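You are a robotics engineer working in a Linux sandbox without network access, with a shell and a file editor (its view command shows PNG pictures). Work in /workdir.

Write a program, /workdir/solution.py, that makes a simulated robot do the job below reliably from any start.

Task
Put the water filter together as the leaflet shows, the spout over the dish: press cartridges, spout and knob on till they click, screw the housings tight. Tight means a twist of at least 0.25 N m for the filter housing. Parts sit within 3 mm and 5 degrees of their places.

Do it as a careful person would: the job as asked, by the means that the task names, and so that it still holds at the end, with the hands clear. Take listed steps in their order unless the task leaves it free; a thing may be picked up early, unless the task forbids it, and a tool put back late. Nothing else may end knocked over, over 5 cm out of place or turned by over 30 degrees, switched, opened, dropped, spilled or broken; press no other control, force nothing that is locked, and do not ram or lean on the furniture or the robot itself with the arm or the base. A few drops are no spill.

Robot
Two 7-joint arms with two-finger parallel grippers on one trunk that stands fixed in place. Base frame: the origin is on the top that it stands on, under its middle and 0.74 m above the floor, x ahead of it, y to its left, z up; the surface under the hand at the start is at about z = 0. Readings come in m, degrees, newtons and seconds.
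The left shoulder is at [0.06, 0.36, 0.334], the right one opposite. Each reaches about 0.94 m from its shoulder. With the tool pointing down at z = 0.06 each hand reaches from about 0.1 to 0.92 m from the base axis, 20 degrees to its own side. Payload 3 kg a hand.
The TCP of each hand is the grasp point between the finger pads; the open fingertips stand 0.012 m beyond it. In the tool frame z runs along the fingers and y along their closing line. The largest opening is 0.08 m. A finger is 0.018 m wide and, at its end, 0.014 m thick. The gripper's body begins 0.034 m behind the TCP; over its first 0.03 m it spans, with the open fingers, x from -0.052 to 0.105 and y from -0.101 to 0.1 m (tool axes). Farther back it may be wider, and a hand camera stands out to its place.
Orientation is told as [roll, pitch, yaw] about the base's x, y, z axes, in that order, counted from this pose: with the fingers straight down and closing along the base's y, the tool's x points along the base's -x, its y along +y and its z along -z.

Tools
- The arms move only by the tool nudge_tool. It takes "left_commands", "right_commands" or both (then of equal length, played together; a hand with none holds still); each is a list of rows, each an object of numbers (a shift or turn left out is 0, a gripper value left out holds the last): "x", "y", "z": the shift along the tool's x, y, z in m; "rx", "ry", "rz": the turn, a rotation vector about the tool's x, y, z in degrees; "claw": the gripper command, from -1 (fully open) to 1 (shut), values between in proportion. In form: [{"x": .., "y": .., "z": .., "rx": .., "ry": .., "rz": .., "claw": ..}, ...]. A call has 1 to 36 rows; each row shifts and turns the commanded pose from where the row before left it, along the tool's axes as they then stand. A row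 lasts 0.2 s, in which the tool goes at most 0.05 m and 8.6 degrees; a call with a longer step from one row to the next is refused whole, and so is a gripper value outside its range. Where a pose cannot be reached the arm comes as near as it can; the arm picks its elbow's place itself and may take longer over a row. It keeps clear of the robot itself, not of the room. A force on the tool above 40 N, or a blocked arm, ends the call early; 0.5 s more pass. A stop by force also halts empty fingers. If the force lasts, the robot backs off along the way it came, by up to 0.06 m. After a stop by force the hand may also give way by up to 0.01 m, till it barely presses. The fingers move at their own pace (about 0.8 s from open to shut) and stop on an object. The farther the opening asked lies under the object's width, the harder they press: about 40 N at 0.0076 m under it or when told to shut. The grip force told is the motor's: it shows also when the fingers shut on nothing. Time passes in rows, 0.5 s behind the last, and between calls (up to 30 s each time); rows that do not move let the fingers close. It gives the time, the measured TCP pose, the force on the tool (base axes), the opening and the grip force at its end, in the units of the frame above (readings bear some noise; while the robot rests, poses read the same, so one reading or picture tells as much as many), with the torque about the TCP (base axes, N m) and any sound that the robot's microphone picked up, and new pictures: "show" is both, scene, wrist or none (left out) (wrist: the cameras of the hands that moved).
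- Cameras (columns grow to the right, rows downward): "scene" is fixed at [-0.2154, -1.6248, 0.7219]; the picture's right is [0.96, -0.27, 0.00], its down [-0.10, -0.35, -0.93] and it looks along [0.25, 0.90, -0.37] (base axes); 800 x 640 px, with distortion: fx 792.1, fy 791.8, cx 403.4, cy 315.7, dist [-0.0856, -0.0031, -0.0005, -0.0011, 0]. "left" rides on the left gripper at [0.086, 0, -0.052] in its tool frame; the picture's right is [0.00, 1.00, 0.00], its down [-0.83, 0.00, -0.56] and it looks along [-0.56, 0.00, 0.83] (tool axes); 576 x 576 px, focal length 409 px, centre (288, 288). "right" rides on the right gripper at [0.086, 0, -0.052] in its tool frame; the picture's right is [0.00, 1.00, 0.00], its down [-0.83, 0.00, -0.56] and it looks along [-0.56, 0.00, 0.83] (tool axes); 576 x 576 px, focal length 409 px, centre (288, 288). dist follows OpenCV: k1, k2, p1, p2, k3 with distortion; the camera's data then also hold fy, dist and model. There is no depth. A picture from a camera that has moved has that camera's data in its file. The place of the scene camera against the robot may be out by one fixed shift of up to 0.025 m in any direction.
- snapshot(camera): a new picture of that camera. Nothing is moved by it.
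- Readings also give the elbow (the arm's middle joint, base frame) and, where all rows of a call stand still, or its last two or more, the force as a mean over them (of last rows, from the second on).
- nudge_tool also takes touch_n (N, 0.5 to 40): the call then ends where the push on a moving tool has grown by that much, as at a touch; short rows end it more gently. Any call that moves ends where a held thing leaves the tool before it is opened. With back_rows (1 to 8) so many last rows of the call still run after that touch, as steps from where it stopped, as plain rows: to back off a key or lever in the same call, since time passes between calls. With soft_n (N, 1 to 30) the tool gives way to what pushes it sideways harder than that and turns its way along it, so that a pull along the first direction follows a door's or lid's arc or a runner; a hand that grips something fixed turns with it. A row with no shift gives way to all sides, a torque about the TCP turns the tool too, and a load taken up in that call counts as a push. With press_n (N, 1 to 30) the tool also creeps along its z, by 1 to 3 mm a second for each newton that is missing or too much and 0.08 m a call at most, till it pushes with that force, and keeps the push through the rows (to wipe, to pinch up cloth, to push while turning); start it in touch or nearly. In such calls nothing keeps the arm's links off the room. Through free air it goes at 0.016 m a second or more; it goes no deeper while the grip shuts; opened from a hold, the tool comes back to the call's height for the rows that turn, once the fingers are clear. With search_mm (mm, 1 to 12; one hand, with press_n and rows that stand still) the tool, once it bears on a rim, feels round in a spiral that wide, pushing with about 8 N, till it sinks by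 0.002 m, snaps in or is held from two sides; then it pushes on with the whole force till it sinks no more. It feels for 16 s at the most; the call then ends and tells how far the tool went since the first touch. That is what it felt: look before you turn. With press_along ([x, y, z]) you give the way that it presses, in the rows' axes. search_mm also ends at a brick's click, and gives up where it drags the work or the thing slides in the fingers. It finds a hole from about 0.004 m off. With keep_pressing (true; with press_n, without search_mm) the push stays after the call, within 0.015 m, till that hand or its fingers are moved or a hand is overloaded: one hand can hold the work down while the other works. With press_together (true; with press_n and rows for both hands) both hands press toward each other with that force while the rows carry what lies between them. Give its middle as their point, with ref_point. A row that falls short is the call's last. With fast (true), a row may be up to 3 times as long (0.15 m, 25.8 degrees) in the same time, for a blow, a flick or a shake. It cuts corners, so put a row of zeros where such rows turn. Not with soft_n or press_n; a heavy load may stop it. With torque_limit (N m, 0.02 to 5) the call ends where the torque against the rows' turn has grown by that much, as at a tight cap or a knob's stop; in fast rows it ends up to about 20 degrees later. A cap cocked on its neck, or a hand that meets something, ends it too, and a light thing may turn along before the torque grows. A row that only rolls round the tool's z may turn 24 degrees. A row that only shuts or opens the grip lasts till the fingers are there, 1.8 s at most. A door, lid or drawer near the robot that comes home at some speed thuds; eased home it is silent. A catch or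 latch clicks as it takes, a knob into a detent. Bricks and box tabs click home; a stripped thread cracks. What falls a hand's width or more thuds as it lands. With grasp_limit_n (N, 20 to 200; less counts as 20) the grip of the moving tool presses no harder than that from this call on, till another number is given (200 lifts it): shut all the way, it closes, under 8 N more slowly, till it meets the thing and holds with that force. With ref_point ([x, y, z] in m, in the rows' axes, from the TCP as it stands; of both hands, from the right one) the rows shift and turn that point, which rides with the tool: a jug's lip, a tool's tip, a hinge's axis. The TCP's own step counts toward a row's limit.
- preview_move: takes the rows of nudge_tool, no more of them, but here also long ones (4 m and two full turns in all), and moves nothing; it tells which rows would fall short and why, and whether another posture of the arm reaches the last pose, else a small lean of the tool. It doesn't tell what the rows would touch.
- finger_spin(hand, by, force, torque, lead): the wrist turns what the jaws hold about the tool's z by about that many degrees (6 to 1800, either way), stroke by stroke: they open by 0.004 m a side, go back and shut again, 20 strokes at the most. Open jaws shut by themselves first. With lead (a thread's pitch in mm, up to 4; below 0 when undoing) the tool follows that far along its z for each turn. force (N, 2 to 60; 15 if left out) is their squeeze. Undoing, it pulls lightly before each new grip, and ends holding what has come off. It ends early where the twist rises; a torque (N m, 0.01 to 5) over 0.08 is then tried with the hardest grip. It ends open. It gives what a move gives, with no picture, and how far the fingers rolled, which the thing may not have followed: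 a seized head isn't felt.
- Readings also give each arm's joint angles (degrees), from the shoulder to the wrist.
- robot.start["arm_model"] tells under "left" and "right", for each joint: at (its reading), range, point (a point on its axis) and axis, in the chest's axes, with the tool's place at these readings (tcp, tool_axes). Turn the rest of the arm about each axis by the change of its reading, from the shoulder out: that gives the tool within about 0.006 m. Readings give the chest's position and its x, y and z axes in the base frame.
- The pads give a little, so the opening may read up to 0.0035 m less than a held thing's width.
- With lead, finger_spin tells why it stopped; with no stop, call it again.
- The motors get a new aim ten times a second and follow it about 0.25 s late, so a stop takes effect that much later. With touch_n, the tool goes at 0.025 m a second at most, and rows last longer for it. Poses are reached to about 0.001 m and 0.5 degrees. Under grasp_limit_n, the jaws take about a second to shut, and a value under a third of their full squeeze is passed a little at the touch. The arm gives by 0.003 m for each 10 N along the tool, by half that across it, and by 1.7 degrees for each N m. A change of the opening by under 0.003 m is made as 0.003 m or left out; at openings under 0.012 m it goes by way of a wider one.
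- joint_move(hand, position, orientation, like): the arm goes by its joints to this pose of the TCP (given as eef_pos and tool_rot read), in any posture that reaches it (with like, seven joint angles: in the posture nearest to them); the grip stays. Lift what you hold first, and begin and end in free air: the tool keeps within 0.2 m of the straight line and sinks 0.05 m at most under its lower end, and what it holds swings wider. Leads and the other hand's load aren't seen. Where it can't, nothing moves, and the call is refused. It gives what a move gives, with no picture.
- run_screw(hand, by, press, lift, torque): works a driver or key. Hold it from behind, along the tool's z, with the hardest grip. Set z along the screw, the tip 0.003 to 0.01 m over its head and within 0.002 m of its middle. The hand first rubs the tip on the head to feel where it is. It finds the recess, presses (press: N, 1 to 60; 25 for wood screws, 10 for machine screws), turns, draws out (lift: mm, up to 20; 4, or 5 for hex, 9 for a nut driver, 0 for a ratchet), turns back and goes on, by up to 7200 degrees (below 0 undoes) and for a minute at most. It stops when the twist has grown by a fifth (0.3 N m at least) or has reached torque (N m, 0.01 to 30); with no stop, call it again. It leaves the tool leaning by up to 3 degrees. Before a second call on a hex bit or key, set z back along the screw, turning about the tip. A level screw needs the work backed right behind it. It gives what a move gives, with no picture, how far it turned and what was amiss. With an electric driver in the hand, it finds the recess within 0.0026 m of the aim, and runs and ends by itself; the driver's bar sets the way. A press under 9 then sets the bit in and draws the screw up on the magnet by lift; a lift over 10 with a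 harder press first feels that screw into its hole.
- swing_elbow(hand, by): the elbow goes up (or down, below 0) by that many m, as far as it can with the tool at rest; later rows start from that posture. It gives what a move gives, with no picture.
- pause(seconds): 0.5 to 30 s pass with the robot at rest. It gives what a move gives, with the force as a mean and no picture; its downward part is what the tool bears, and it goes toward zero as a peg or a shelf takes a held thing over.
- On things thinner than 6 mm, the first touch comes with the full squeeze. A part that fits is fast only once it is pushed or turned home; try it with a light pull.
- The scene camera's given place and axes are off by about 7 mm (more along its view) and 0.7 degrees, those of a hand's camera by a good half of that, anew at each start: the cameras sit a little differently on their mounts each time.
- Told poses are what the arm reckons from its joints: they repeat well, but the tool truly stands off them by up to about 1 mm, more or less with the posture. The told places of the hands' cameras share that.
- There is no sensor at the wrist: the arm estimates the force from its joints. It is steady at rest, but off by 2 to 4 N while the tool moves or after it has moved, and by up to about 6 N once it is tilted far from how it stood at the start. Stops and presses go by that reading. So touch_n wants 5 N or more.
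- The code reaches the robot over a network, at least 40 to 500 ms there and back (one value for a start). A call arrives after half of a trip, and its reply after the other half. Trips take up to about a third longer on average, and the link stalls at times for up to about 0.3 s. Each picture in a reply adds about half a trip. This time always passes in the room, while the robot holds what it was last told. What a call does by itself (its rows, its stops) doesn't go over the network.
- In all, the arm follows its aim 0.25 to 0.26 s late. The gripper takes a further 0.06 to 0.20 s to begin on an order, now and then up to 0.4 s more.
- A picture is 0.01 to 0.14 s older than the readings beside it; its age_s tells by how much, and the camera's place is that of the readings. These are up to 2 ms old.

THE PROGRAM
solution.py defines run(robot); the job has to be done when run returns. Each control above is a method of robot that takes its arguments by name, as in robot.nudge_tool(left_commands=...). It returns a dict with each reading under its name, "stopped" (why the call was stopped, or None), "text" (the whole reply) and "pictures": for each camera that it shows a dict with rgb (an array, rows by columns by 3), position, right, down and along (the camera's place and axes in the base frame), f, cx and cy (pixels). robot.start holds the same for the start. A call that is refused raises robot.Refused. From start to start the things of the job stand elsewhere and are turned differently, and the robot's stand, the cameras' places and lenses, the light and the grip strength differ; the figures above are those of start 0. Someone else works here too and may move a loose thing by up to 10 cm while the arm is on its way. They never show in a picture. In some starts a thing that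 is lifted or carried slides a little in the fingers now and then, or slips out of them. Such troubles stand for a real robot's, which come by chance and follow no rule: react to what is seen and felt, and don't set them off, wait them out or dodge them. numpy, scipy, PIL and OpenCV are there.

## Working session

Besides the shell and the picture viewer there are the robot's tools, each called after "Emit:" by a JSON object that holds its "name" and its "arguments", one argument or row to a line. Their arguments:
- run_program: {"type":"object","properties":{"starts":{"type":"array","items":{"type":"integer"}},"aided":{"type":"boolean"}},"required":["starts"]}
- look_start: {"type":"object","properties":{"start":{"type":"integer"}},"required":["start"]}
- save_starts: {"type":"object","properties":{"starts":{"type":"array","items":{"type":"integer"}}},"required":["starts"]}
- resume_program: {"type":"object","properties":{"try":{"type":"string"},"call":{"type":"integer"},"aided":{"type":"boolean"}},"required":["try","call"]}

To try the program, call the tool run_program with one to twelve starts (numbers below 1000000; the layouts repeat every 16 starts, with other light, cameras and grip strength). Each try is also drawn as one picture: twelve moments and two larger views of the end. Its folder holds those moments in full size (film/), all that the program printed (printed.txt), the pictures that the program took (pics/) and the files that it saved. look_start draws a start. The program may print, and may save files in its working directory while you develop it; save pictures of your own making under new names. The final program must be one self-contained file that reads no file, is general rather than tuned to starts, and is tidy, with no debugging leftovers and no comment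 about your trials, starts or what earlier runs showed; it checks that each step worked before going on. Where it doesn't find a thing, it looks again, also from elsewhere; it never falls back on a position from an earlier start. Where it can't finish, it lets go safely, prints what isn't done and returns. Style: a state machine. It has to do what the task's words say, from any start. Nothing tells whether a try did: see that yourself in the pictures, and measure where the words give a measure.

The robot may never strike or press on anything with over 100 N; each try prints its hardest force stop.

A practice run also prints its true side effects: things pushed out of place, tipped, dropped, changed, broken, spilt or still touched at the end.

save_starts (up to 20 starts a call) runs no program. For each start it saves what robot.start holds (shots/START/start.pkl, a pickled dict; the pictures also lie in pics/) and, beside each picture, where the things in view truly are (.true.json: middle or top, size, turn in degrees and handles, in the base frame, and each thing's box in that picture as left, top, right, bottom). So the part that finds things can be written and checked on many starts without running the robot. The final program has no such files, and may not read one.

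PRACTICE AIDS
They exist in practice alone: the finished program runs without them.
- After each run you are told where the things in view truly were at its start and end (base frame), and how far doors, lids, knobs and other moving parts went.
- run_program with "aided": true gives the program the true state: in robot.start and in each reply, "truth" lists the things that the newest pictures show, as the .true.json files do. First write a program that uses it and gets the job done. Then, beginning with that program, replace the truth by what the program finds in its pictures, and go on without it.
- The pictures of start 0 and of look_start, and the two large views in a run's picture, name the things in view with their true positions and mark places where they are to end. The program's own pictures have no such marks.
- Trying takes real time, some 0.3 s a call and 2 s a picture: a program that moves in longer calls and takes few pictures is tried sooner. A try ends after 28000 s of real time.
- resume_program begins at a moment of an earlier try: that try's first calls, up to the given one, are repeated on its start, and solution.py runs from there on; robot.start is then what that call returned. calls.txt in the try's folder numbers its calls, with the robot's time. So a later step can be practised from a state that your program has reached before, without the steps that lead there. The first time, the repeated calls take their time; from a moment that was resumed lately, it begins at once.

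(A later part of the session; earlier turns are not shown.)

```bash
                if np.isfinite(placing[arm, i]).any():
                    if not routed:
                        return True
                    options += [(fetching[k] + placing[arm, i].min(), arm, k)
                                for k in cheapest(np.where(indices == i, fetching, np.inf), 6)]
                    usable += 1
                    if usable > 3:
                        break
        for _, arm, k in sorted(options, key=lambda option: option[0])[:14]:
            grip = grips[indices[k]]
            route = self.route(arm, moved(tools[k], APPROACH * UP), tools[k], hand_balls(openings[k]), solids + part.solids)
            if route is None:
                continue
            lifted = moved(tools[k], APPROACH * UP)
            posture = arm.chain.follow(route.posture, straight(tools[k], lifted, 3))[-1]
            if self.carry_route(arm, part, grip.tool, grip, target, placing[arm, indices[k]], solids, lifted, posture):
                return Transfer(arm, part, poses[k], grip, openings[k], target, route)
        return None

    # The three things that can be done with a part.

    def advance(self, part, without=(), routed=True):
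        """Fits an upright part; stands a lying one up; lays one down that stands on its head."""
        if upright(part.pose):
            plans = (self.transfer(part, self.at_seat(seat), without, routed) for seat in self.world.seats_for(part))
            return next((plan for plan in plans if plan), None)
        if part.pose[2, 2] < -0.8:
            lies = [(part.shape.lying, 0)] + [(part.shape.leaning(90 + lean), 2) for lean in (25, -25)]
        else:
            lies = [(UPRIGHT, 0)] + [(part.shape.leaning(lean), 2) for lean in (25, -25) if part.shape in (KNOB, DISH)]
        return self.transfer(part, self.on_table(part, lies, 0.065, self.solids(part, *without)), without, routed)

    def set_aside(self, part, without=(), routed=True):
        """Moves a part into the open, lying as it does."""
        if part.set_aside > 3:
            return None
        lie = max((lie for lie, _ in part.shape.lies), key=lambda lie: lie[2, :3] @ respun(part.pose)[2, :3])
        room = 0.045 + (part.shape.radius if upright(part.pose) and part.shape is not SPOUT else part.shape.height / 2)
        return self.transfer(part, self.on_table(part, [(lie, 0)], room, self.solids(*without)), without, routed)

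    def push(self, part, without=(), routed=True):
        """Pushes a lying cylinder along its axis with shut fingers, till there is room to take it."""
        if part.shape not in [HOUSING] + CARTRIDGES or abs(part.pose[2, 2]) > 0.3 or part.set_aside > 3:
            return None
        solids, probe = self.solids(part, *without), Thing(part.shape)
        ways = [unit(part.pose[:3, 2] * [side, side, 0]) for side in (1, -1)]
        for distance in np.arange(0.03, 0.3, 0.02):
            for way in list(ways):
                probe.put(moved(part.pose, distance * way))
                if clearance(solids, carry_balls(moved(probe.pose, 0.004 * UP), part.shape.balls)).min() < -0.004:
                    ways = [other for other in ways if other is not way]
                elif self.can_take(probe, solids):
                    plan = self.pushing(part, way, distance + 0.015, solids)
                    if plan:
                        return plan
                    ways = [other for other in ways if other is not way]
        return None

    def pushing(self, part, way, distance, solids):
        quarter, tilt = grid((0, 90, 180, 270), (0, 15, -15))
        tools = turn(2, np.degrees(math.atan2(way[1], way[0])) + quarter) @ turn(1, tilt) @ TOOL_DOWN
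        tips = carry(tools, np.vstack([finger.corners for finger in fingers(0)]))
        tools = moved(tools, (0.004 - tips[..., 2].min(1))[:, None] * UP)
        ahead = np.where(tips[..., 2] < 2 * part.shape.radius - 0.012, tips @ way, 0).max(1)
        tools = moved(tools, part.middle * [1, 1, 0] - (part.shape.height / 2 + 0.006 + ahead)[:, None] * way)
        along = [lambda tools, share=share: moved(tools, share * distance * way) for share in np.linspace(0.1, 1, 10)]
        costs = (tightness(hand_balls(0), tools, solids + part.solids, from_above(APPROACH))
                 + tightness(hand_balls(0), tools, solids, along) / 3 + np.abs(tilt) / 15)
        options = [(cost, arm, tool) for arm in self.arms
                   for cost, tool in zip(arm_costs(arm, tools, costs + self.bad_luck(arm, tools), solids), tools)]
        for cost, arm, tool in sorted(options, key=lambda option: option[0]):
            route = np.isfinite(cost) and self.route(arm, moved(tool, APPROACH * UP), tool, hand_balls(0), solids + part.solids)
            if route and follow_clear(arm, route.posture, line(tool, moved(tool, distance * way))[None], PALM, solids, 0)[1][0]:
                return Push(arm, part, tool, (distance + 0.006) * way, route)
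        return None

    # Which of them comes next.

    def can_take(self, part, solids):
        picks = self.picks(part, GRIPS[part.shape], solids)
        return bool(picks) and any(np.isfinite(arm_costs(arm, picks[2], picks[4], solids)).any() for arm in self.arms)

    def shut_in(self, part):
        """Whether the parts that are fitted before it would leave the hands no room to take it."""
        return not self.can_take(part, self.solids(*self.world.loose()) + self.world.ghosts(part))

    def in_the_way(self, part, action):
        """The fewest loose parts that must go before the action can be done; None if that wouldn't help."""
        others = sorted((other for other in self.world.loose() if other is not part),
                        key=lambda other: -length(other.middle - part.middle))
        if not action(part, others, False):
            return None
        for other in list(others):
            rest = [kept for kept in others if kept is not other]
            others = rest if action(part, rest, False) else others
        return others[::-1]

    def free_up(self, part, actions, depth=2):
        """The first of the actions that can be done, or else the first step toward making room for one."""
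        for action in actions:
            plan = action(part)
            if not plan and depth:
                plans = (self.free_up(other, (self.set_aside, self.push), depth - 1)
                         for other in self.in_the_way(part, action) or [])
                plan = next((plan for plan in plans if plan), None)
            if plan:
                return plan
        return None

    def next_plan(self):
        due = self.world.due()
        if due[0].shape is not RING:
            for part in self.world.loose():
                plan = self.shut_in(part) and self.free_up(part, (self.set_aside, self.push))
                if plan:
                    return plan
        due.sort(key=lambda part: (not upright(part.pose), length(part.middle - self.world.base.middle)))
        plans = itertools.chain((self.advance(part) for part in due),
                                (self.free_up(part, (self.advance, self.set_aside, self.push)) for part in due))
        return next((plan for plan in plans if plan), None)
E
python3 - <<'E'
p='/workdir/src/55_world.py'; s=open(p).read()
s=s.replace('''class Thing:
    """Its pose is None while it isn't known where it is; seat is set once it is fitted."""

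    def __init__(self, shape):
        self.shape, self.seat = shape, None
''','''@dataclass(eq=False)
class Seat:
    """A part's place on the base. It is lowered from hover above the height where it is let go."""
    step: int
    shape: Shape
    place: tuple
    hover: float = 0.035
    let_go: float = 0.0


def seats(cartridges):
    """The seats in the leaflet's order, given the cartridge for each neck."""
    return ([Seat(1, RING, (*neck, DECK), 0.03, 0.0195) for neck in NECKS]
            + [Seat(2, shape, (*neck, DECK), 0.04) for shape, neck in zip(cartridges, NECKS)]
            + [Seat(3, HOUSING, (*neck, 0.038), 0.095) for neck in NECKS]
            + [Seat(4, DISH, (*RECESS, 0.022), 0.045), Seat(5, SPOUT, (*SPOUT_POST, DECK), 0.04),
               Seat(6, KNOB, (*KNOB_POST, DECK))])


def respun(pose):
    """A round part's pose, turned about its axis so that its -x points up as far as it can."""
    return pose if abs(pose[2, 2]) > 0.95 else pose @ spin(2, math.atan2(-pose[2, 1], -pose[2, 0]))


class Thing:
    """Its pose is None while it isn't known where it is; seat is set once it is fitted."""

    def __init__(self, shape):
        self.shape, self.seat, self.set_aside = shape, None, 0
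''')
s=s.replace('''
    def solids(self, *without):
        return TRUNK + [solid for thing in self.things if thing not in without for solid in thing.solids]
''','''        self.seats = seats(CARTRIDGES)

    def solids(self, *without):
        return TRUNK + [solid for thing in self.things if thing not in without for solid in thing.solids]

    def bounds(self):
        """The table, and the neighbouring work place, whose things aren't looked at."""
        if self.base.pose is None:
            return [TABLE]
        return [TABLE, box((-0.1, 1), self.base.middle[1] + np.array([0.68, 2]), (0, 0.3))]

    def loose(self):
        return [part for part in self.parts if part.seat is None and part.pose is not None]

    def open_seats(self):
        return [seat for seat in self.seats if all(part.seat is not seat for part in self.parts)]

    def seats_for(self, part):
        """The open seats that take the part, the nearest first."""
        return sorted((seat for seat in self.open_seats() if seat.shape is part.shape),
                      key=lambda seat: length(origin(self.seat_pose(seat)) - part.middle))

    def seat_pose(self, seat):
        return self.base.pose @ shift(*seat.place)

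    def due(self):
        """The loose parts of the first step that isn't finished."""
        step = self.open_seats()[0].step
        return [part for part in self.loose() if self.seats_for(part)[0].step == step]

    def ghosts(self, part):
        """The solids of all parts that may be fitted before this one, at their seats."""
        last = self.seats_for(part)[0].step if part else self.seats[-1].step
        return [solid.placed(self.seat_pose(seat)) for seat in self.open_seats()
                if seat.step <= last and not (part and self.seats_for(part) == [seat]) for solid in seat.shape.solids]
''')
open(p,'w').write(s)
p='/workdir/src/45_shapes.py'; s=open(p).read()
s=s.replace('''    def probes(self, lie):
        floor =''','''    def leaning(self, degrees):
        """The pose in which it leans by that much on one of its rims."""
        pose = turn(1, degrees)
        return moved(pose, -carry(pose, self.solids[0].corners)[:, 2].min() * UP)

    def probes(self, lie):
        floor =''')
open(p,'w').write(s)
p='/workdir/src/66_planning.py'; s=open(p).read()
s=s.replace("lie[2, :3] @ respun(part.pose)[2, :3])","lie[2, :3] @ pose[2, :3])").replace('''            return None
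        lie = max(''','''            return None
        pose = part.pose if part.shape is SPOUT else respun(part.pose)
        lie = max(''')
open(p,'w').write(s)
E
cat > dev/plansim.py <<'E'
import sys; sys.path.insert(0,'/workdir/dev')
from lib import *
import time,pickle
class R: pass
def load(s):
    shots,start,truth=survey(s); r=R(); r.start=start
    arms=[Arm(r,h) for h in('left','right')]
    for a in arms:
        a.pose=a.park; Q=a.chain.solve(a.park); a.posture=Q[a.chain.strain(Q).argmin()]
    W=World()
    for th,p in zip(W.things,pickle.load(open(f'/workdir/dev/world{s}.pkl','rb'))): th.put(p)
    return W,arms,Planner(W,arms)
def sim(s,verbose=False):
    W,arms,P=load(s); log=[]; t0=time.time(); worst=0
    def settle(a,posture,frm,to): a.posture=a.chain.follow(posture,line(frm,to,0.02))[-1]; a.pose=to
    while W.open_seats() and len(log)<45:
        t=time.time(); plan=P.next_plan(); worst=max(worst,time.time()-t)
        if not plan: log.append('STUCK '+','.join(p.shape.name for p in W.due())); break
        a=plan.arm; part=plan.part; tag=a.hand[0].upper()+part.shape.name[:2]
        for o in arms:
            if o is not a and length(origin(o.pose)-origin(o.park))>0.05:
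                rt=P.route(o,o.park,o.park,hand_balls(0.08),P.solids())
                if rt is None: log.append('NOPARK'); Q=o.chain.solve(o.park); o.posture=Q[o.chain.strain(Q).argmin()]
                else: o.posture=rt.posture
                o.pose=o.park
        if plan.route.hop is not None: tag+='^'
        if isinstance(plan,Push):
            part.put(moved(part.pose,plan.offset-0.006*unit(plan.offset))); part.set_aside+=1
            settle(a,plan.route.posture,plan.start,moved(plan.start,plan.offset+APPROACH*UP)); log.append(tag+'>push%.0f'%(length(plan.offset)*1000)); continue
        pick=plan.pose@plan.grip.tool; settle(a,plan.route.posture,pick,moved(pick,APPROACH*UP))
        sol=P.solids(part); hold=plan.grip.tool
        found=P.carry_route(a,part,hold,plan.grip,plan.target,P.placings(a,part,hold,plan.grip,plan.target,sol),sol)
        if not found: log.append(tag+' NOCARRY'); break
        place,rt=found
        if rt.hop is not None: tag+='~'
        settle(a,rt.posture,place@hold,backed(place@hold,0.05))
        was=upright(part.pose)
        if plan.target.seat: part.seat=plan.target.seat; part.put(W.seat_pose(part.seat)); tag+='!'
        else:
            part.put(place)
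            if upright(place) and not was: tag+='|'
            else: tag+='>aside'; part.set_aside+=1
        if verbose: print(tag,'grip',origin(hold).round(3),'tilt',round(math.degrees(math.acos(-hold[2,2]))),'cost %.1f'%plan.grip.cost,'open %.3f'%plan.opening,'to',origin(place).round(2),'route %.1f %.1f'%(plan.route.cost,rt.cost),'top %.2f'%max(l[:,2,3].max() for l in rt.legs),'q',np.degrees(a.posture).round())
        log.append(tag)
    print(s-16,'%.0fs/%.0f'%(time.time()-t0,worst),len(log),' '.join(log),flush=True)
    return W,arms,P
if __name__=='__main__':
    v='-v' in sys.argv
    for s in [int(x) for x in sys.argv[1:] if x!='-v']: sim(s+16,v)
E
OMP_NUM_THREADS=1 timeout 500 python3 dev/plansim.py -v 3 2>&1 | tail -30
```

```text
Rse! grip [0.    0.026 0.016] tilt 0 cost 0.0 open 0.027 to [ 0.42 -0.1   0.05] route 0.4 0.2 top 0.10 q [  19.    6.   14. -150.   -4.  156.   20.]
Rse! grip [0.    0.026 0.016] tilt 0 cost 0.0 open 0.027 to [ 0.42 -0.01  0.05] route 1.7 0.3 top 0.10 q [  13.   19.   31. -134.  -19.  149.   60.]
Rse! grip [0.    0.026 0.016] tilt 0 cost 0.0 open 0.027 to [0.42 0.07 0.05] route 0.7 0.3 top 0.10 q [   5.   31.   43. -121.  -33.  140.   -5.]
Lgr| grip [-0.002  0.     0.069] tilt 48 cost 0.0 open 0.056 to [ 0.17 -0.13  0.  ] route 0.8 0.8 top 0.16 q [ -10.   37.  -50. -129.  -26.  135.  128.]
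Lgr! grip [0.    0.    0.052] tilt 0 cost 0.0 open 0.056 to [ 0.42 -0.1   0.03] route 0.3 0.2 top 0.12 q [ -32.   24.  -20. -120.   13.  142.  104.]
Rbl| grip [-0.002  0.     0.069] tilt 90 cost 0.6 open 0.056 to [ 0.55 -0.41  0.  ] route 0.8 1.6 top 0.33 q [ -47.   55.   15. -101.   50.   83.   27.]
Rbl! grip [0.    0.    0.052] tilt 0 cost 0.0 open 0.056 to [ 0.42 -0.01  0.03] route 0.8 0.4 top 0.12 q [   2.   15.   41. -138.  -19.  148.   12.]
Rwh| grip [-0.002  0.     0.03 ] tilt 60 cost 0.8 open 0.056 to [ 0.17 -0.01  0.  ] route 2.7 0.6 top 0.16 q [  40.   39.   18. -116.   14.   98.   20.]
Rwh! grip [0.    0.    0.052] tilt 0 cost 0.0 open 0.056 to [0.42 0.07 0.03] route 0.9 0.2 top 0.12 q [  28.   21.   22. -125.  -13.  144.  -31.]
Lho| grip [-0.002  0.     0.082] tilt 48 cost 0.0 open 0.078 to [0.49 0.25 0.  ] route 0.5 1.0 top 0.12 q [  13.   41.  -31. -100.   16.   86.  168.]
Lho! grip [0.    0.    0.092] tilt 0 cost 0.0 open 0.077 to [0.42 0.07 0.04] route 0.4 0.8 top 0.24 q [  18.   -1.  -57. -145.   -1.  144.   82.]
Lho| grip [-0.002  0.     0.082] tilt 48 cost 0.0 open 0.078 to [0.45 0.27 0.  ] route 2.1 0.4 top 0.12 q [  31.   24.  -28. -127.  -21.  110.  151.]
Lho! grip [0.    0.    0.092] tilt 0 cost 0.0 open 0.077 to [ 0.42 -0.01  0.04] route 0.4 1.0 top 0.33 q [  17.   18.  -63. -133.   24.  138.   42.]
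3 11s/2 14 Rse! Rse! Rse! Lgr| Lgr! Rbl| Rbl! Rwh| Rwh! Lho| Lho! Lho| Lho! STUCK housing
```

```bash
cd /workdir && ls -la . src dev && wc -l src/*.py
```

```text
.:
total 52
drwxr-xr-x  9 agent agent 4096 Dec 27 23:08 .
drwxr-xr-x 22 root  root  4096 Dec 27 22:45 ..
drwxr-xr-x  2 agent agent 4096 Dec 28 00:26 dev
drwxr-xr-x  2 agent agent 4096 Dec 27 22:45 pics
drwxr-xr-x 31 agent agent 4096 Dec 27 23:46 runs
drwxr-xr-x 18 agent agent 4096 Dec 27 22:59 shots
-rw-r--r--  1 agent agent 9971 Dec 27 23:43 solution.py
drwxr-xr-x  2 agent agent 4096 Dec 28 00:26 src
drwxr-xr-x  3 agent agent 4096 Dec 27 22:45 start0
drwxr-xr-x  2 agent agent 4096 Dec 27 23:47 v

dev:
total 132
drwxr-xr-x 2 agent agent 4096 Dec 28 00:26 .
drwxr-xr-x 9 agent agent 4096 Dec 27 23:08 ..
-rw-r--r-- 1 agent agent 7905 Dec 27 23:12 base0.py
-rw-r--r-- 1 agent agent 8005 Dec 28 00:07 cal.pkl
-rw-r--r-- 1 agent agent  552 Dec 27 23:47 data.py
-rw-r--r-- 1 agent agent  215 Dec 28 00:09 ev.sh
-rw-r--r-- 1 agent agent 1208 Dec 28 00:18 evalvis.py
-rw-r--r-- 1 agent agent 2357 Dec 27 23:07 fitbase.py
-rw-r--r-- 1 agent agent 2700 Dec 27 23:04 kin0.py
-rw-r--r-- 1 agent agent 2056 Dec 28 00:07 lib.py
-rw-r--r-- 1 agent agent 2850 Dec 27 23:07 meas.py
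-rw-r--r-- 1 agent agent 1925 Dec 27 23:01 mini.py
-rw-r--r-- 1 agent agent  819 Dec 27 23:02 mont.py
-rw-r--r-- 1 agent agent 2901 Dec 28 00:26 plansim.py
-rw-r--r-- 1 agent agent 1896 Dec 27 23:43 survey0.py
-rw-r--r-- 1 agent agent 2556 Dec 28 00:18 world16.pkl
-rw-r--r-- 1 agent agent 2556 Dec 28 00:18 world17.pkl
-rw-r--r-- 1 agent agent 2556 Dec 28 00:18 world18.pkl
-rw-r--r-- 1 agent agent 2556 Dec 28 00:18 world19.pkl
-rw-r--r-- 1 agent agent 2556 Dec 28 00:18 world20.pkl
-rw-r--r-- 1 agent agent 2556 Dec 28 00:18 world21.pkl
-rw-r--r-- 1 agent agent 2556 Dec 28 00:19 world22.pkl
-rw-r--r-- 1 agent agent 2556 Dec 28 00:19 world23.pkl
-rw-r--r-- 1 agent agent 2556 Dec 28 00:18 world24.pkl
-rw-r--r-- 1 agent agent 2556 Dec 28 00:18 world25.pkl
-rw-r--r-- 1 agent agent 2556 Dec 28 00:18 world26.pkl
-rw-r--r-- 1 agent agent 2556 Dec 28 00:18 world27.pkl
-rw-r--r-- 1 agent agent 2556 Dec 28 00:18 world28.pkl
-rw-r--r-- 1 agent agent 2556 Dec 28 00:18 world29.pkl
-rw-r--r-- 1 agent agent 2556 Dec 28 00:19 world30.pkl
-rw-r--r-- 1 agent agent 2556 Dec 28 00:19 world31.pkl

src:
total 112
drwxr-xr-x 2 agent agent  4096 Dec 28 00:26 .
drwxr-xr-x 9 agent agent  4096 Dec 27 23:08 ..
-rw-r--r-- 1 agent agent   325 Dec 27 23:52 00_head.py
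-rw-r--r-- 1 agent agent  2968 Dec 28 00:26 10_geometry.py
-rw-r--r-- 1 agent agent  4879 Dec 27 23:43 20_kinematics.py
-rw-r--r-- 1 agent agent  3439 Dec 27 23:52 30_solids.py
-rw-r--r-- 1 agent agent  9038 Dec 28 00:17 40_vision.py
-rw-r--r-- 1 agent agent 10524 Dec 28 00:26 45_shapes.py
-rw-r--r-- 1 agent agent  6861 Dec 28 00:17 50_finding.py
-rw-r--r-- 1 agent agent  9630 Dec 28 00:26 55_world.py
-rw-r--r-- 1 agent agent  4967 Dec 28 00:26 60_arm.py
-rw-r--r-- 1 agent agent  5387 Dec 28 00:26 62_routes.py
-rw-r--r-- 1 agent agent  2976 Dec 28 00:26 64_grips.py
-rw-r--r-- 1 agent agent 16622 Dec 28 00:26 66_planning.py
   11 src/00_head.py
   91 src/10_geometry.py
   87 src/20_kinematics.py
   78 src/30_solids.py
  189 src/40_vision.py
  175 src/45_shapes.py
  121 src/50_finding.py
  188 src/55_world.py
   99 src/60_arm.py
  101 src/62_routes.py
   56 src/64_grips.py
  327 src/66_planning.py
 1523 total
```

```bash
cd /workdir && cat src/00_head.py src/10_geometry.py src/20_kinematics.py src/30_solids.py
```

```text
"""Puts a three-stage water filter together with two arms."""
import itertools
import math
from dataclasses import dataclass, field
from functools import cached_property

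import cv2
import numpy as np
from scipy.ndimage import map_coordinates
from scipy.spatial import ConvexHull
from scipy.spatial.transform import Rotation
# ---------------------------------------------------------------------------
# Poses: 4 x 4 matrices in the base frame; leading axes hold whole batches.
# ---------------------------------------------------------------------------
UP = np.array([0.0, 0.0, 1.0])
TOOL_DOWN = np.diag([-1.0, 1.0, -1.0, 1.0])


def shift(x=0.0, y=0.0, z=0.0):
    offset = np.stack(np.broadcast_arrays(x, y, z), -1)
    pose = np.tile(np.eye(4), offset.shape[:-1] + (1, 1))
    pose[..., :3, 3] = offset
    return pose


def spin(axis, angle):
    """A turn about the x, y or z axis (0, 1, 2), in radians."""
    angle = np.asarray(angle, float)
    i, j = (axis + 1) % 3, (axis + 2) % 3
    pose = np.tile(np.eye(4), angle.shape + (1, 1))
    pose[..., i, i] = pose[..., j, j] = np.cos(angle)
    pose[..., j, i] = np.sin(angle)
    pose[..., i, j] = -np.sin(angle)
    return pose


def turn(axis, degrees):
    return spin(axis, np.radians(degrees))


def make_pose(place, rotation):
    pose = shift(*np.moveaxis(np.asarray(place, float), -1, 0))
    pose[..., :3, :3] = rotation
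    return pose


def small_motion(six):
    """The pose that shifts by the first three numbers and turns by the last three."""
    return make_pose(six[:3], Rotation.from_rotvec(six[3:]).as_matrix())


def invert(pose):
    back = np.swapaxes(pose[..., :3, :3], -1, -2)
    return make_pose(-(back @ pose[..., :3, 3:])[..., 0], back)


def carry(pose, points):
    return points @ np.swapaxes(pose[..., :3, :3], -1, -2) + pose[..., None, :3, 3]


def moved(pose, offset):
    return shift(*np.moveaxis(np.asarray(offset, float), -1, 0)) @ pose


def origin(pose):
    return pose[..., :3, 3]


def length(vector):
    return np.sqrt((vector * vector).sum(-1))


def unit(vector):
    return vector / np.maximum(length(vector), 1e-12)[..., None]


def wrap(angle):
    return (angle + np.pi) % (2 * np.pi) - np.pi


def turn_between(start, end):
    """The rotation vector from one pose to the other, in the axes of the first."""
    change = np.swapaxes(start[..., :3, :3], -1, -2) @ end[..., :3, :3]
    return Rotation.from_matrix(change.reshape(-1, 3, 3)).as_rotvec().reshape(change.shape[:-1])


def line(start, end, step=0.03, degrees=7.0):
    """Evenly spaced poses on the straight way, without the start."""
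    rotation, offset = turn_between(start, end), origin(end) - origin(start)
    count = max(1, math.ceil(length(offset) / step), math.ceil(np.degrees(length(rotation)) / degrees))
    share = np.arange(1, count + 1)[:, None] / count
    return make_pose(origin(start) + share * offset,
                     start[:3, :3] @ Rotation.from_rotvec(share * rotation).as_matrix())


def polyline(corners, step=0.03, degrees=7.0):
    return np.concatenate([line(a, b, step, degrees) for a, b in zip(corners, corners[1:])])


def grid(*axes):
    """Every combination of the given values, as one flat array for each axis."""
    return [a.ravel() for a in np.meshgrid(*axes, indexing="ij")]
# ---------------------------------------------------------------------------
# Kinematics of one arm.
# ---------------------------------------------------------------------------
class Chain:
    """Forward and inverse kinematics. Postures are seven joint angles in radians."""

    LINKS = [shift(a) @ turn(0, twist) @ shift(z=d) for a, d, twist in (
        (0, 0, 0), (0, 0, -90), (0, 0.316, 90), (0.0825, 0, 90), (-0.0825, 0.384, -90), (0, 0, 90), (0.088, 0, 90))]
    TOOL = shift(z=0.207) @ turn(2, 180)
    ZERO = np.radians([0, 0, 0, 0, 0, 180, 0])

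    def __init__(self, model, chest):
        self.shoulder = np.array(model["point"][0]) + chest
        side = np.sign(model["axis"][0][2])
        self.sign = np.array([side, 1, side, -1, side, -1, side])
        ends = self.posture(np.array(model["range"]).T)
        self.low, self.high = ends.min(0), ends.max(0)

    def posture(self, readings):
        return np.radians(readings) * self.sign + self.ZERO

    def readings(self, posture):
        return np.degrees((posture - self.ZERO) * self.sign)

    def frames(self, posture):
        """The poses of the seven links and of the tool."""
        joints = spin(2, posture)
        frames = [shift(*self.shoulder)]
        for i, link in enumerate(self.LINKS):
            frames.append(frames[-1] @ link @ joints[..., i, :, :])
        return np.stack(frames[1:] + [frames[-1] @ self.TOOL], -3)

    def tool(self, posture):
        return self.frames(posture)[..., -1, :, :]

    def slack(self, posture):
        """How far the joint that is nearest to its end stands from it, in degrees."""
        gap = np.minimum(posture - self.low, self.high - posture).min(-1)
        return np.degrees(np.nan_to_num(gap, nan=-1.0))

    def strain(self, posture):
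        """Small for relaxed postures, infinite for those out of range."""
        share = (2 * posture - self.low - self.high) / (self.high - self.low)
        strain = (share ** 2 * [1, 0.3, 2, 0.2, 1, 0.2, 0.3]).sum(-1)
        strain += 50 * (np.maximum(np.abs(share) - 0.8, 0) ** 2).sum(-1)
        strain += 20 * np.maximum(posture[..., 3] + 0.9, 0) ** 2
        return np.where((self.slack(posture) > 3) & (posture[..., 3] < -0.6), strain, np.inf)

    def solve(self, pose, samples=40):
        """Postures that reach the pose, for evenly spaced angles of the last joint (nan where none)."""
        last = np.linspace(self.low[6], self.high[6], samples + 2)[1:-1]
        wrist = (pose @ invert(self.TOOL))[..., None, :, :] @ spin(2, -last) @ invert(self.LINKS[6])
        reach = np.einsum("...ji,...j->...i", wrist[..., :3, :3], self.shoulder - origin(wrist))
        upper, fore = complex(-0.0825, -0.316), complex(-0.0825, 0.384)
        with np.errstate(invalid="ignore"):
            cosine = (abs(upper) ** 2 + abs(fore) ** 2 - length(reach) ** 2) / (2 * abs(upper * fore))
            elbow = wrap(np.angle(upper / fore) + np.arccos(cosine))
            span = upper * np.exp(-1j * elbow) - fore
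            roll = np.arcsin(reach[..., 2] / span.real)
        postures = []
        for fifth in (roll, wrap(np.pi - roll)):
            sixth = np.arctan2(span.imag, span.real * np.cos(fifth)) - np.arctan2(reach[..., 1], reach[..., 0])
            lower = (self.LINKS[3] @ spin(2, elbow) @ self.LINKS[4] @ spin(2, fifth) @ self.LINKS[5] @ spin(2, sixth))
            ball = wrist[..., :3, :3] @ np.swapaxes(lower[..., :3, :3], -1, -2)
            for way in (1, -1):
                postures.append(np.stack(np.broadcast_arrays(
                    np.arctan2(way * ball[..., 1, 2], way * ball[..., 0, 2]),
                    way * np.arccos(np.clip(ball[..., 2, 2], -1, 1)),
                    np.arctan2(way * ball[..., 2, 1], -way * ball[..., 2, 0]),
                    elbow, fifth, sixth % (2 * np.pi), last), -1))
        return np.concatenate(postures, -2)

    def follow(self, posture, poses):
        """The postures along a row of poses when the joints move as little as they can (nan where they fail)."""
        trail = []
        for goal in np.moveaxis(poses, -3, 0):
            for _ in range(2):
                frames = self.frames(posture)
                tool, axes = frames[..., -1, :, :], frames[..., :7, :3, 2]
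                twist = np.cross(tool[..., :3, :3], goal[..., :3, :3], axis=-2).sum(-1) / 2
                error = np.concatenate([origin(goal) - origin(tool), twist], -1)
                levers = origin(tool)[..., None, :] - origin(frames)[..., :7, :]
                effect = np.concatenate([np.cross(axes, levers), axes], -1)
                square = np.swapaxes(effect, -1, -2) @ effect + 1e-5 * np.eye(6)
                posture = posture + np.clip((effect @ np.linalg.solve(square, error[..., None]))[..., 0], -0.4, 0.4)
            trail.append(np.where(length(error)[..., None] < 0.03, posture, np.nan))
        return np.stack(trail, -2)
# ---------------------------------------------------------------------------
# Convex solids: what the hands keep clear of and what hides things in pictures.
# ---------------------------------------------------------------------------
class Solid:
    def __init__(self, corners, planes=None):
        self.corners = np.asarray(corners, float)
        if planes is None:
            planes = np.unique(ConvexHull(self.corners).equations.round(7), axis=0)
        self.planes = planes
        self.low, self.high = self.corners.min(0), self.corners.max(0)

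    def placed(self, pose):
        return Solid(carry(pose, self.corners), self.planes @ invert(pose))

    def distance(self, points):
        """Never more than the true distance; below zero inside."""
        return (points @ self.planes[:, :3].T + self.planes[:, 3]).max(-1)

    def hides(self, eye, points, slack=0.003):
        rays = points - eye
        rate = rays @ self.planes[:, :3].T
        crossing = -(self.planes[:, :3] @ eye + self.planes[:, 3]) / np.where(np.abs(rate) < 1e-12, 1e-12, rate)
        enters = np.where(rate < 0, crossing, 0).max(1)
        leaves = np.where(rate >= 0, crossing, np.inf).min(1)
        return (enters < leaves) & (enters < 1 - slack / length(rays))


def circle(x, y, z, radius, count=24):
    angle = np.arange(count) * 2 * np.pi / count
    return np.stack([x + radius * np.cos(angle), y + radius * np.sin(angle), np.full(count, float(z))], -1)


def box(xs, ys, zs):
    return Solid(list(itertools.product(xs, ys, zs)))


def post(x, y, bottom, top, radius, sides=16):
    return Solid(np.vstack([circle(x, y, z, radius, sides) for z in (bottom, top)]))


def rod(start, end, radius):
    along = unit(np.subtract(end, start))
    across = unit(np.cross(along, [0.1, 1.0, 0.0]))
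    section = circle(0, 0, 0, radius, 8) @ np.array([across, np.cross(along, across), along])
    return Solid(np.vstack([section + start, section + end]))


def clearance(solids, balls, limit=0.03):
    """The gap between the solids and each ball (x, y, z, radius), as far as it is under the limit."""
    flat = balls.reshape(-1, 4)
    gaps = np.full(len(flat), limit)
    lows, highs = (flat[:, :3] - flat[:, 3:] - limit).T.copy(), (flat[:, :3] + flat[:, 3:] + limit).T.copy()
    least, most = np.nanmin(lows, 1, initial=np.inf), np.nanmax(highs, 1, initial=-np.inf)
    for solid in solids:
        if (least > solid.high).any() or (most < solid.low).any():
            continue
        near = np.flatnonzero((lows[2] < solid.high[2]) & (lows[1] < solid.high[1]) & (highs[1] > solid.low[1]))
        near = near[(lows[0, near] < solid.high[0]) & (highs[0, near] > solid.low[0])]
        gaps[near] = np.minimum(gaps[near], solid.distance(flat[near, :3]) - flat[near, 3])
    return gaps.reshape(balls.shape[:-1])


def balls_at(xs, ys, zs, radius):
    return np.stack(grid(np.atleast_1d(xs), np.atleast_1d(ys), np.atleast_1d(zs), [radius]), -1)


def carry_balls(pose, balls):
    centres = carry(pose, balls[:, :3])
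    return np.concatenate([centres, np.broadcast_to(balls[:, 3:], centres.shape[:-1] + (1,))], -1)


FINGER = np.array([(x, y, z) for x in (-0.009, 0.009)
                   for y, z in ((0, 0.012), (0.014, 0.012), (0.015, -0.004), (0.027, -0.034), (0, -0.034))])


def fingers(width):
    """Both fingers as solids in the tool frame."""
    return [Solid((FINGER + [0, width / 2, 0]) * [1, side, 1]) for side in (1, -1)]
```

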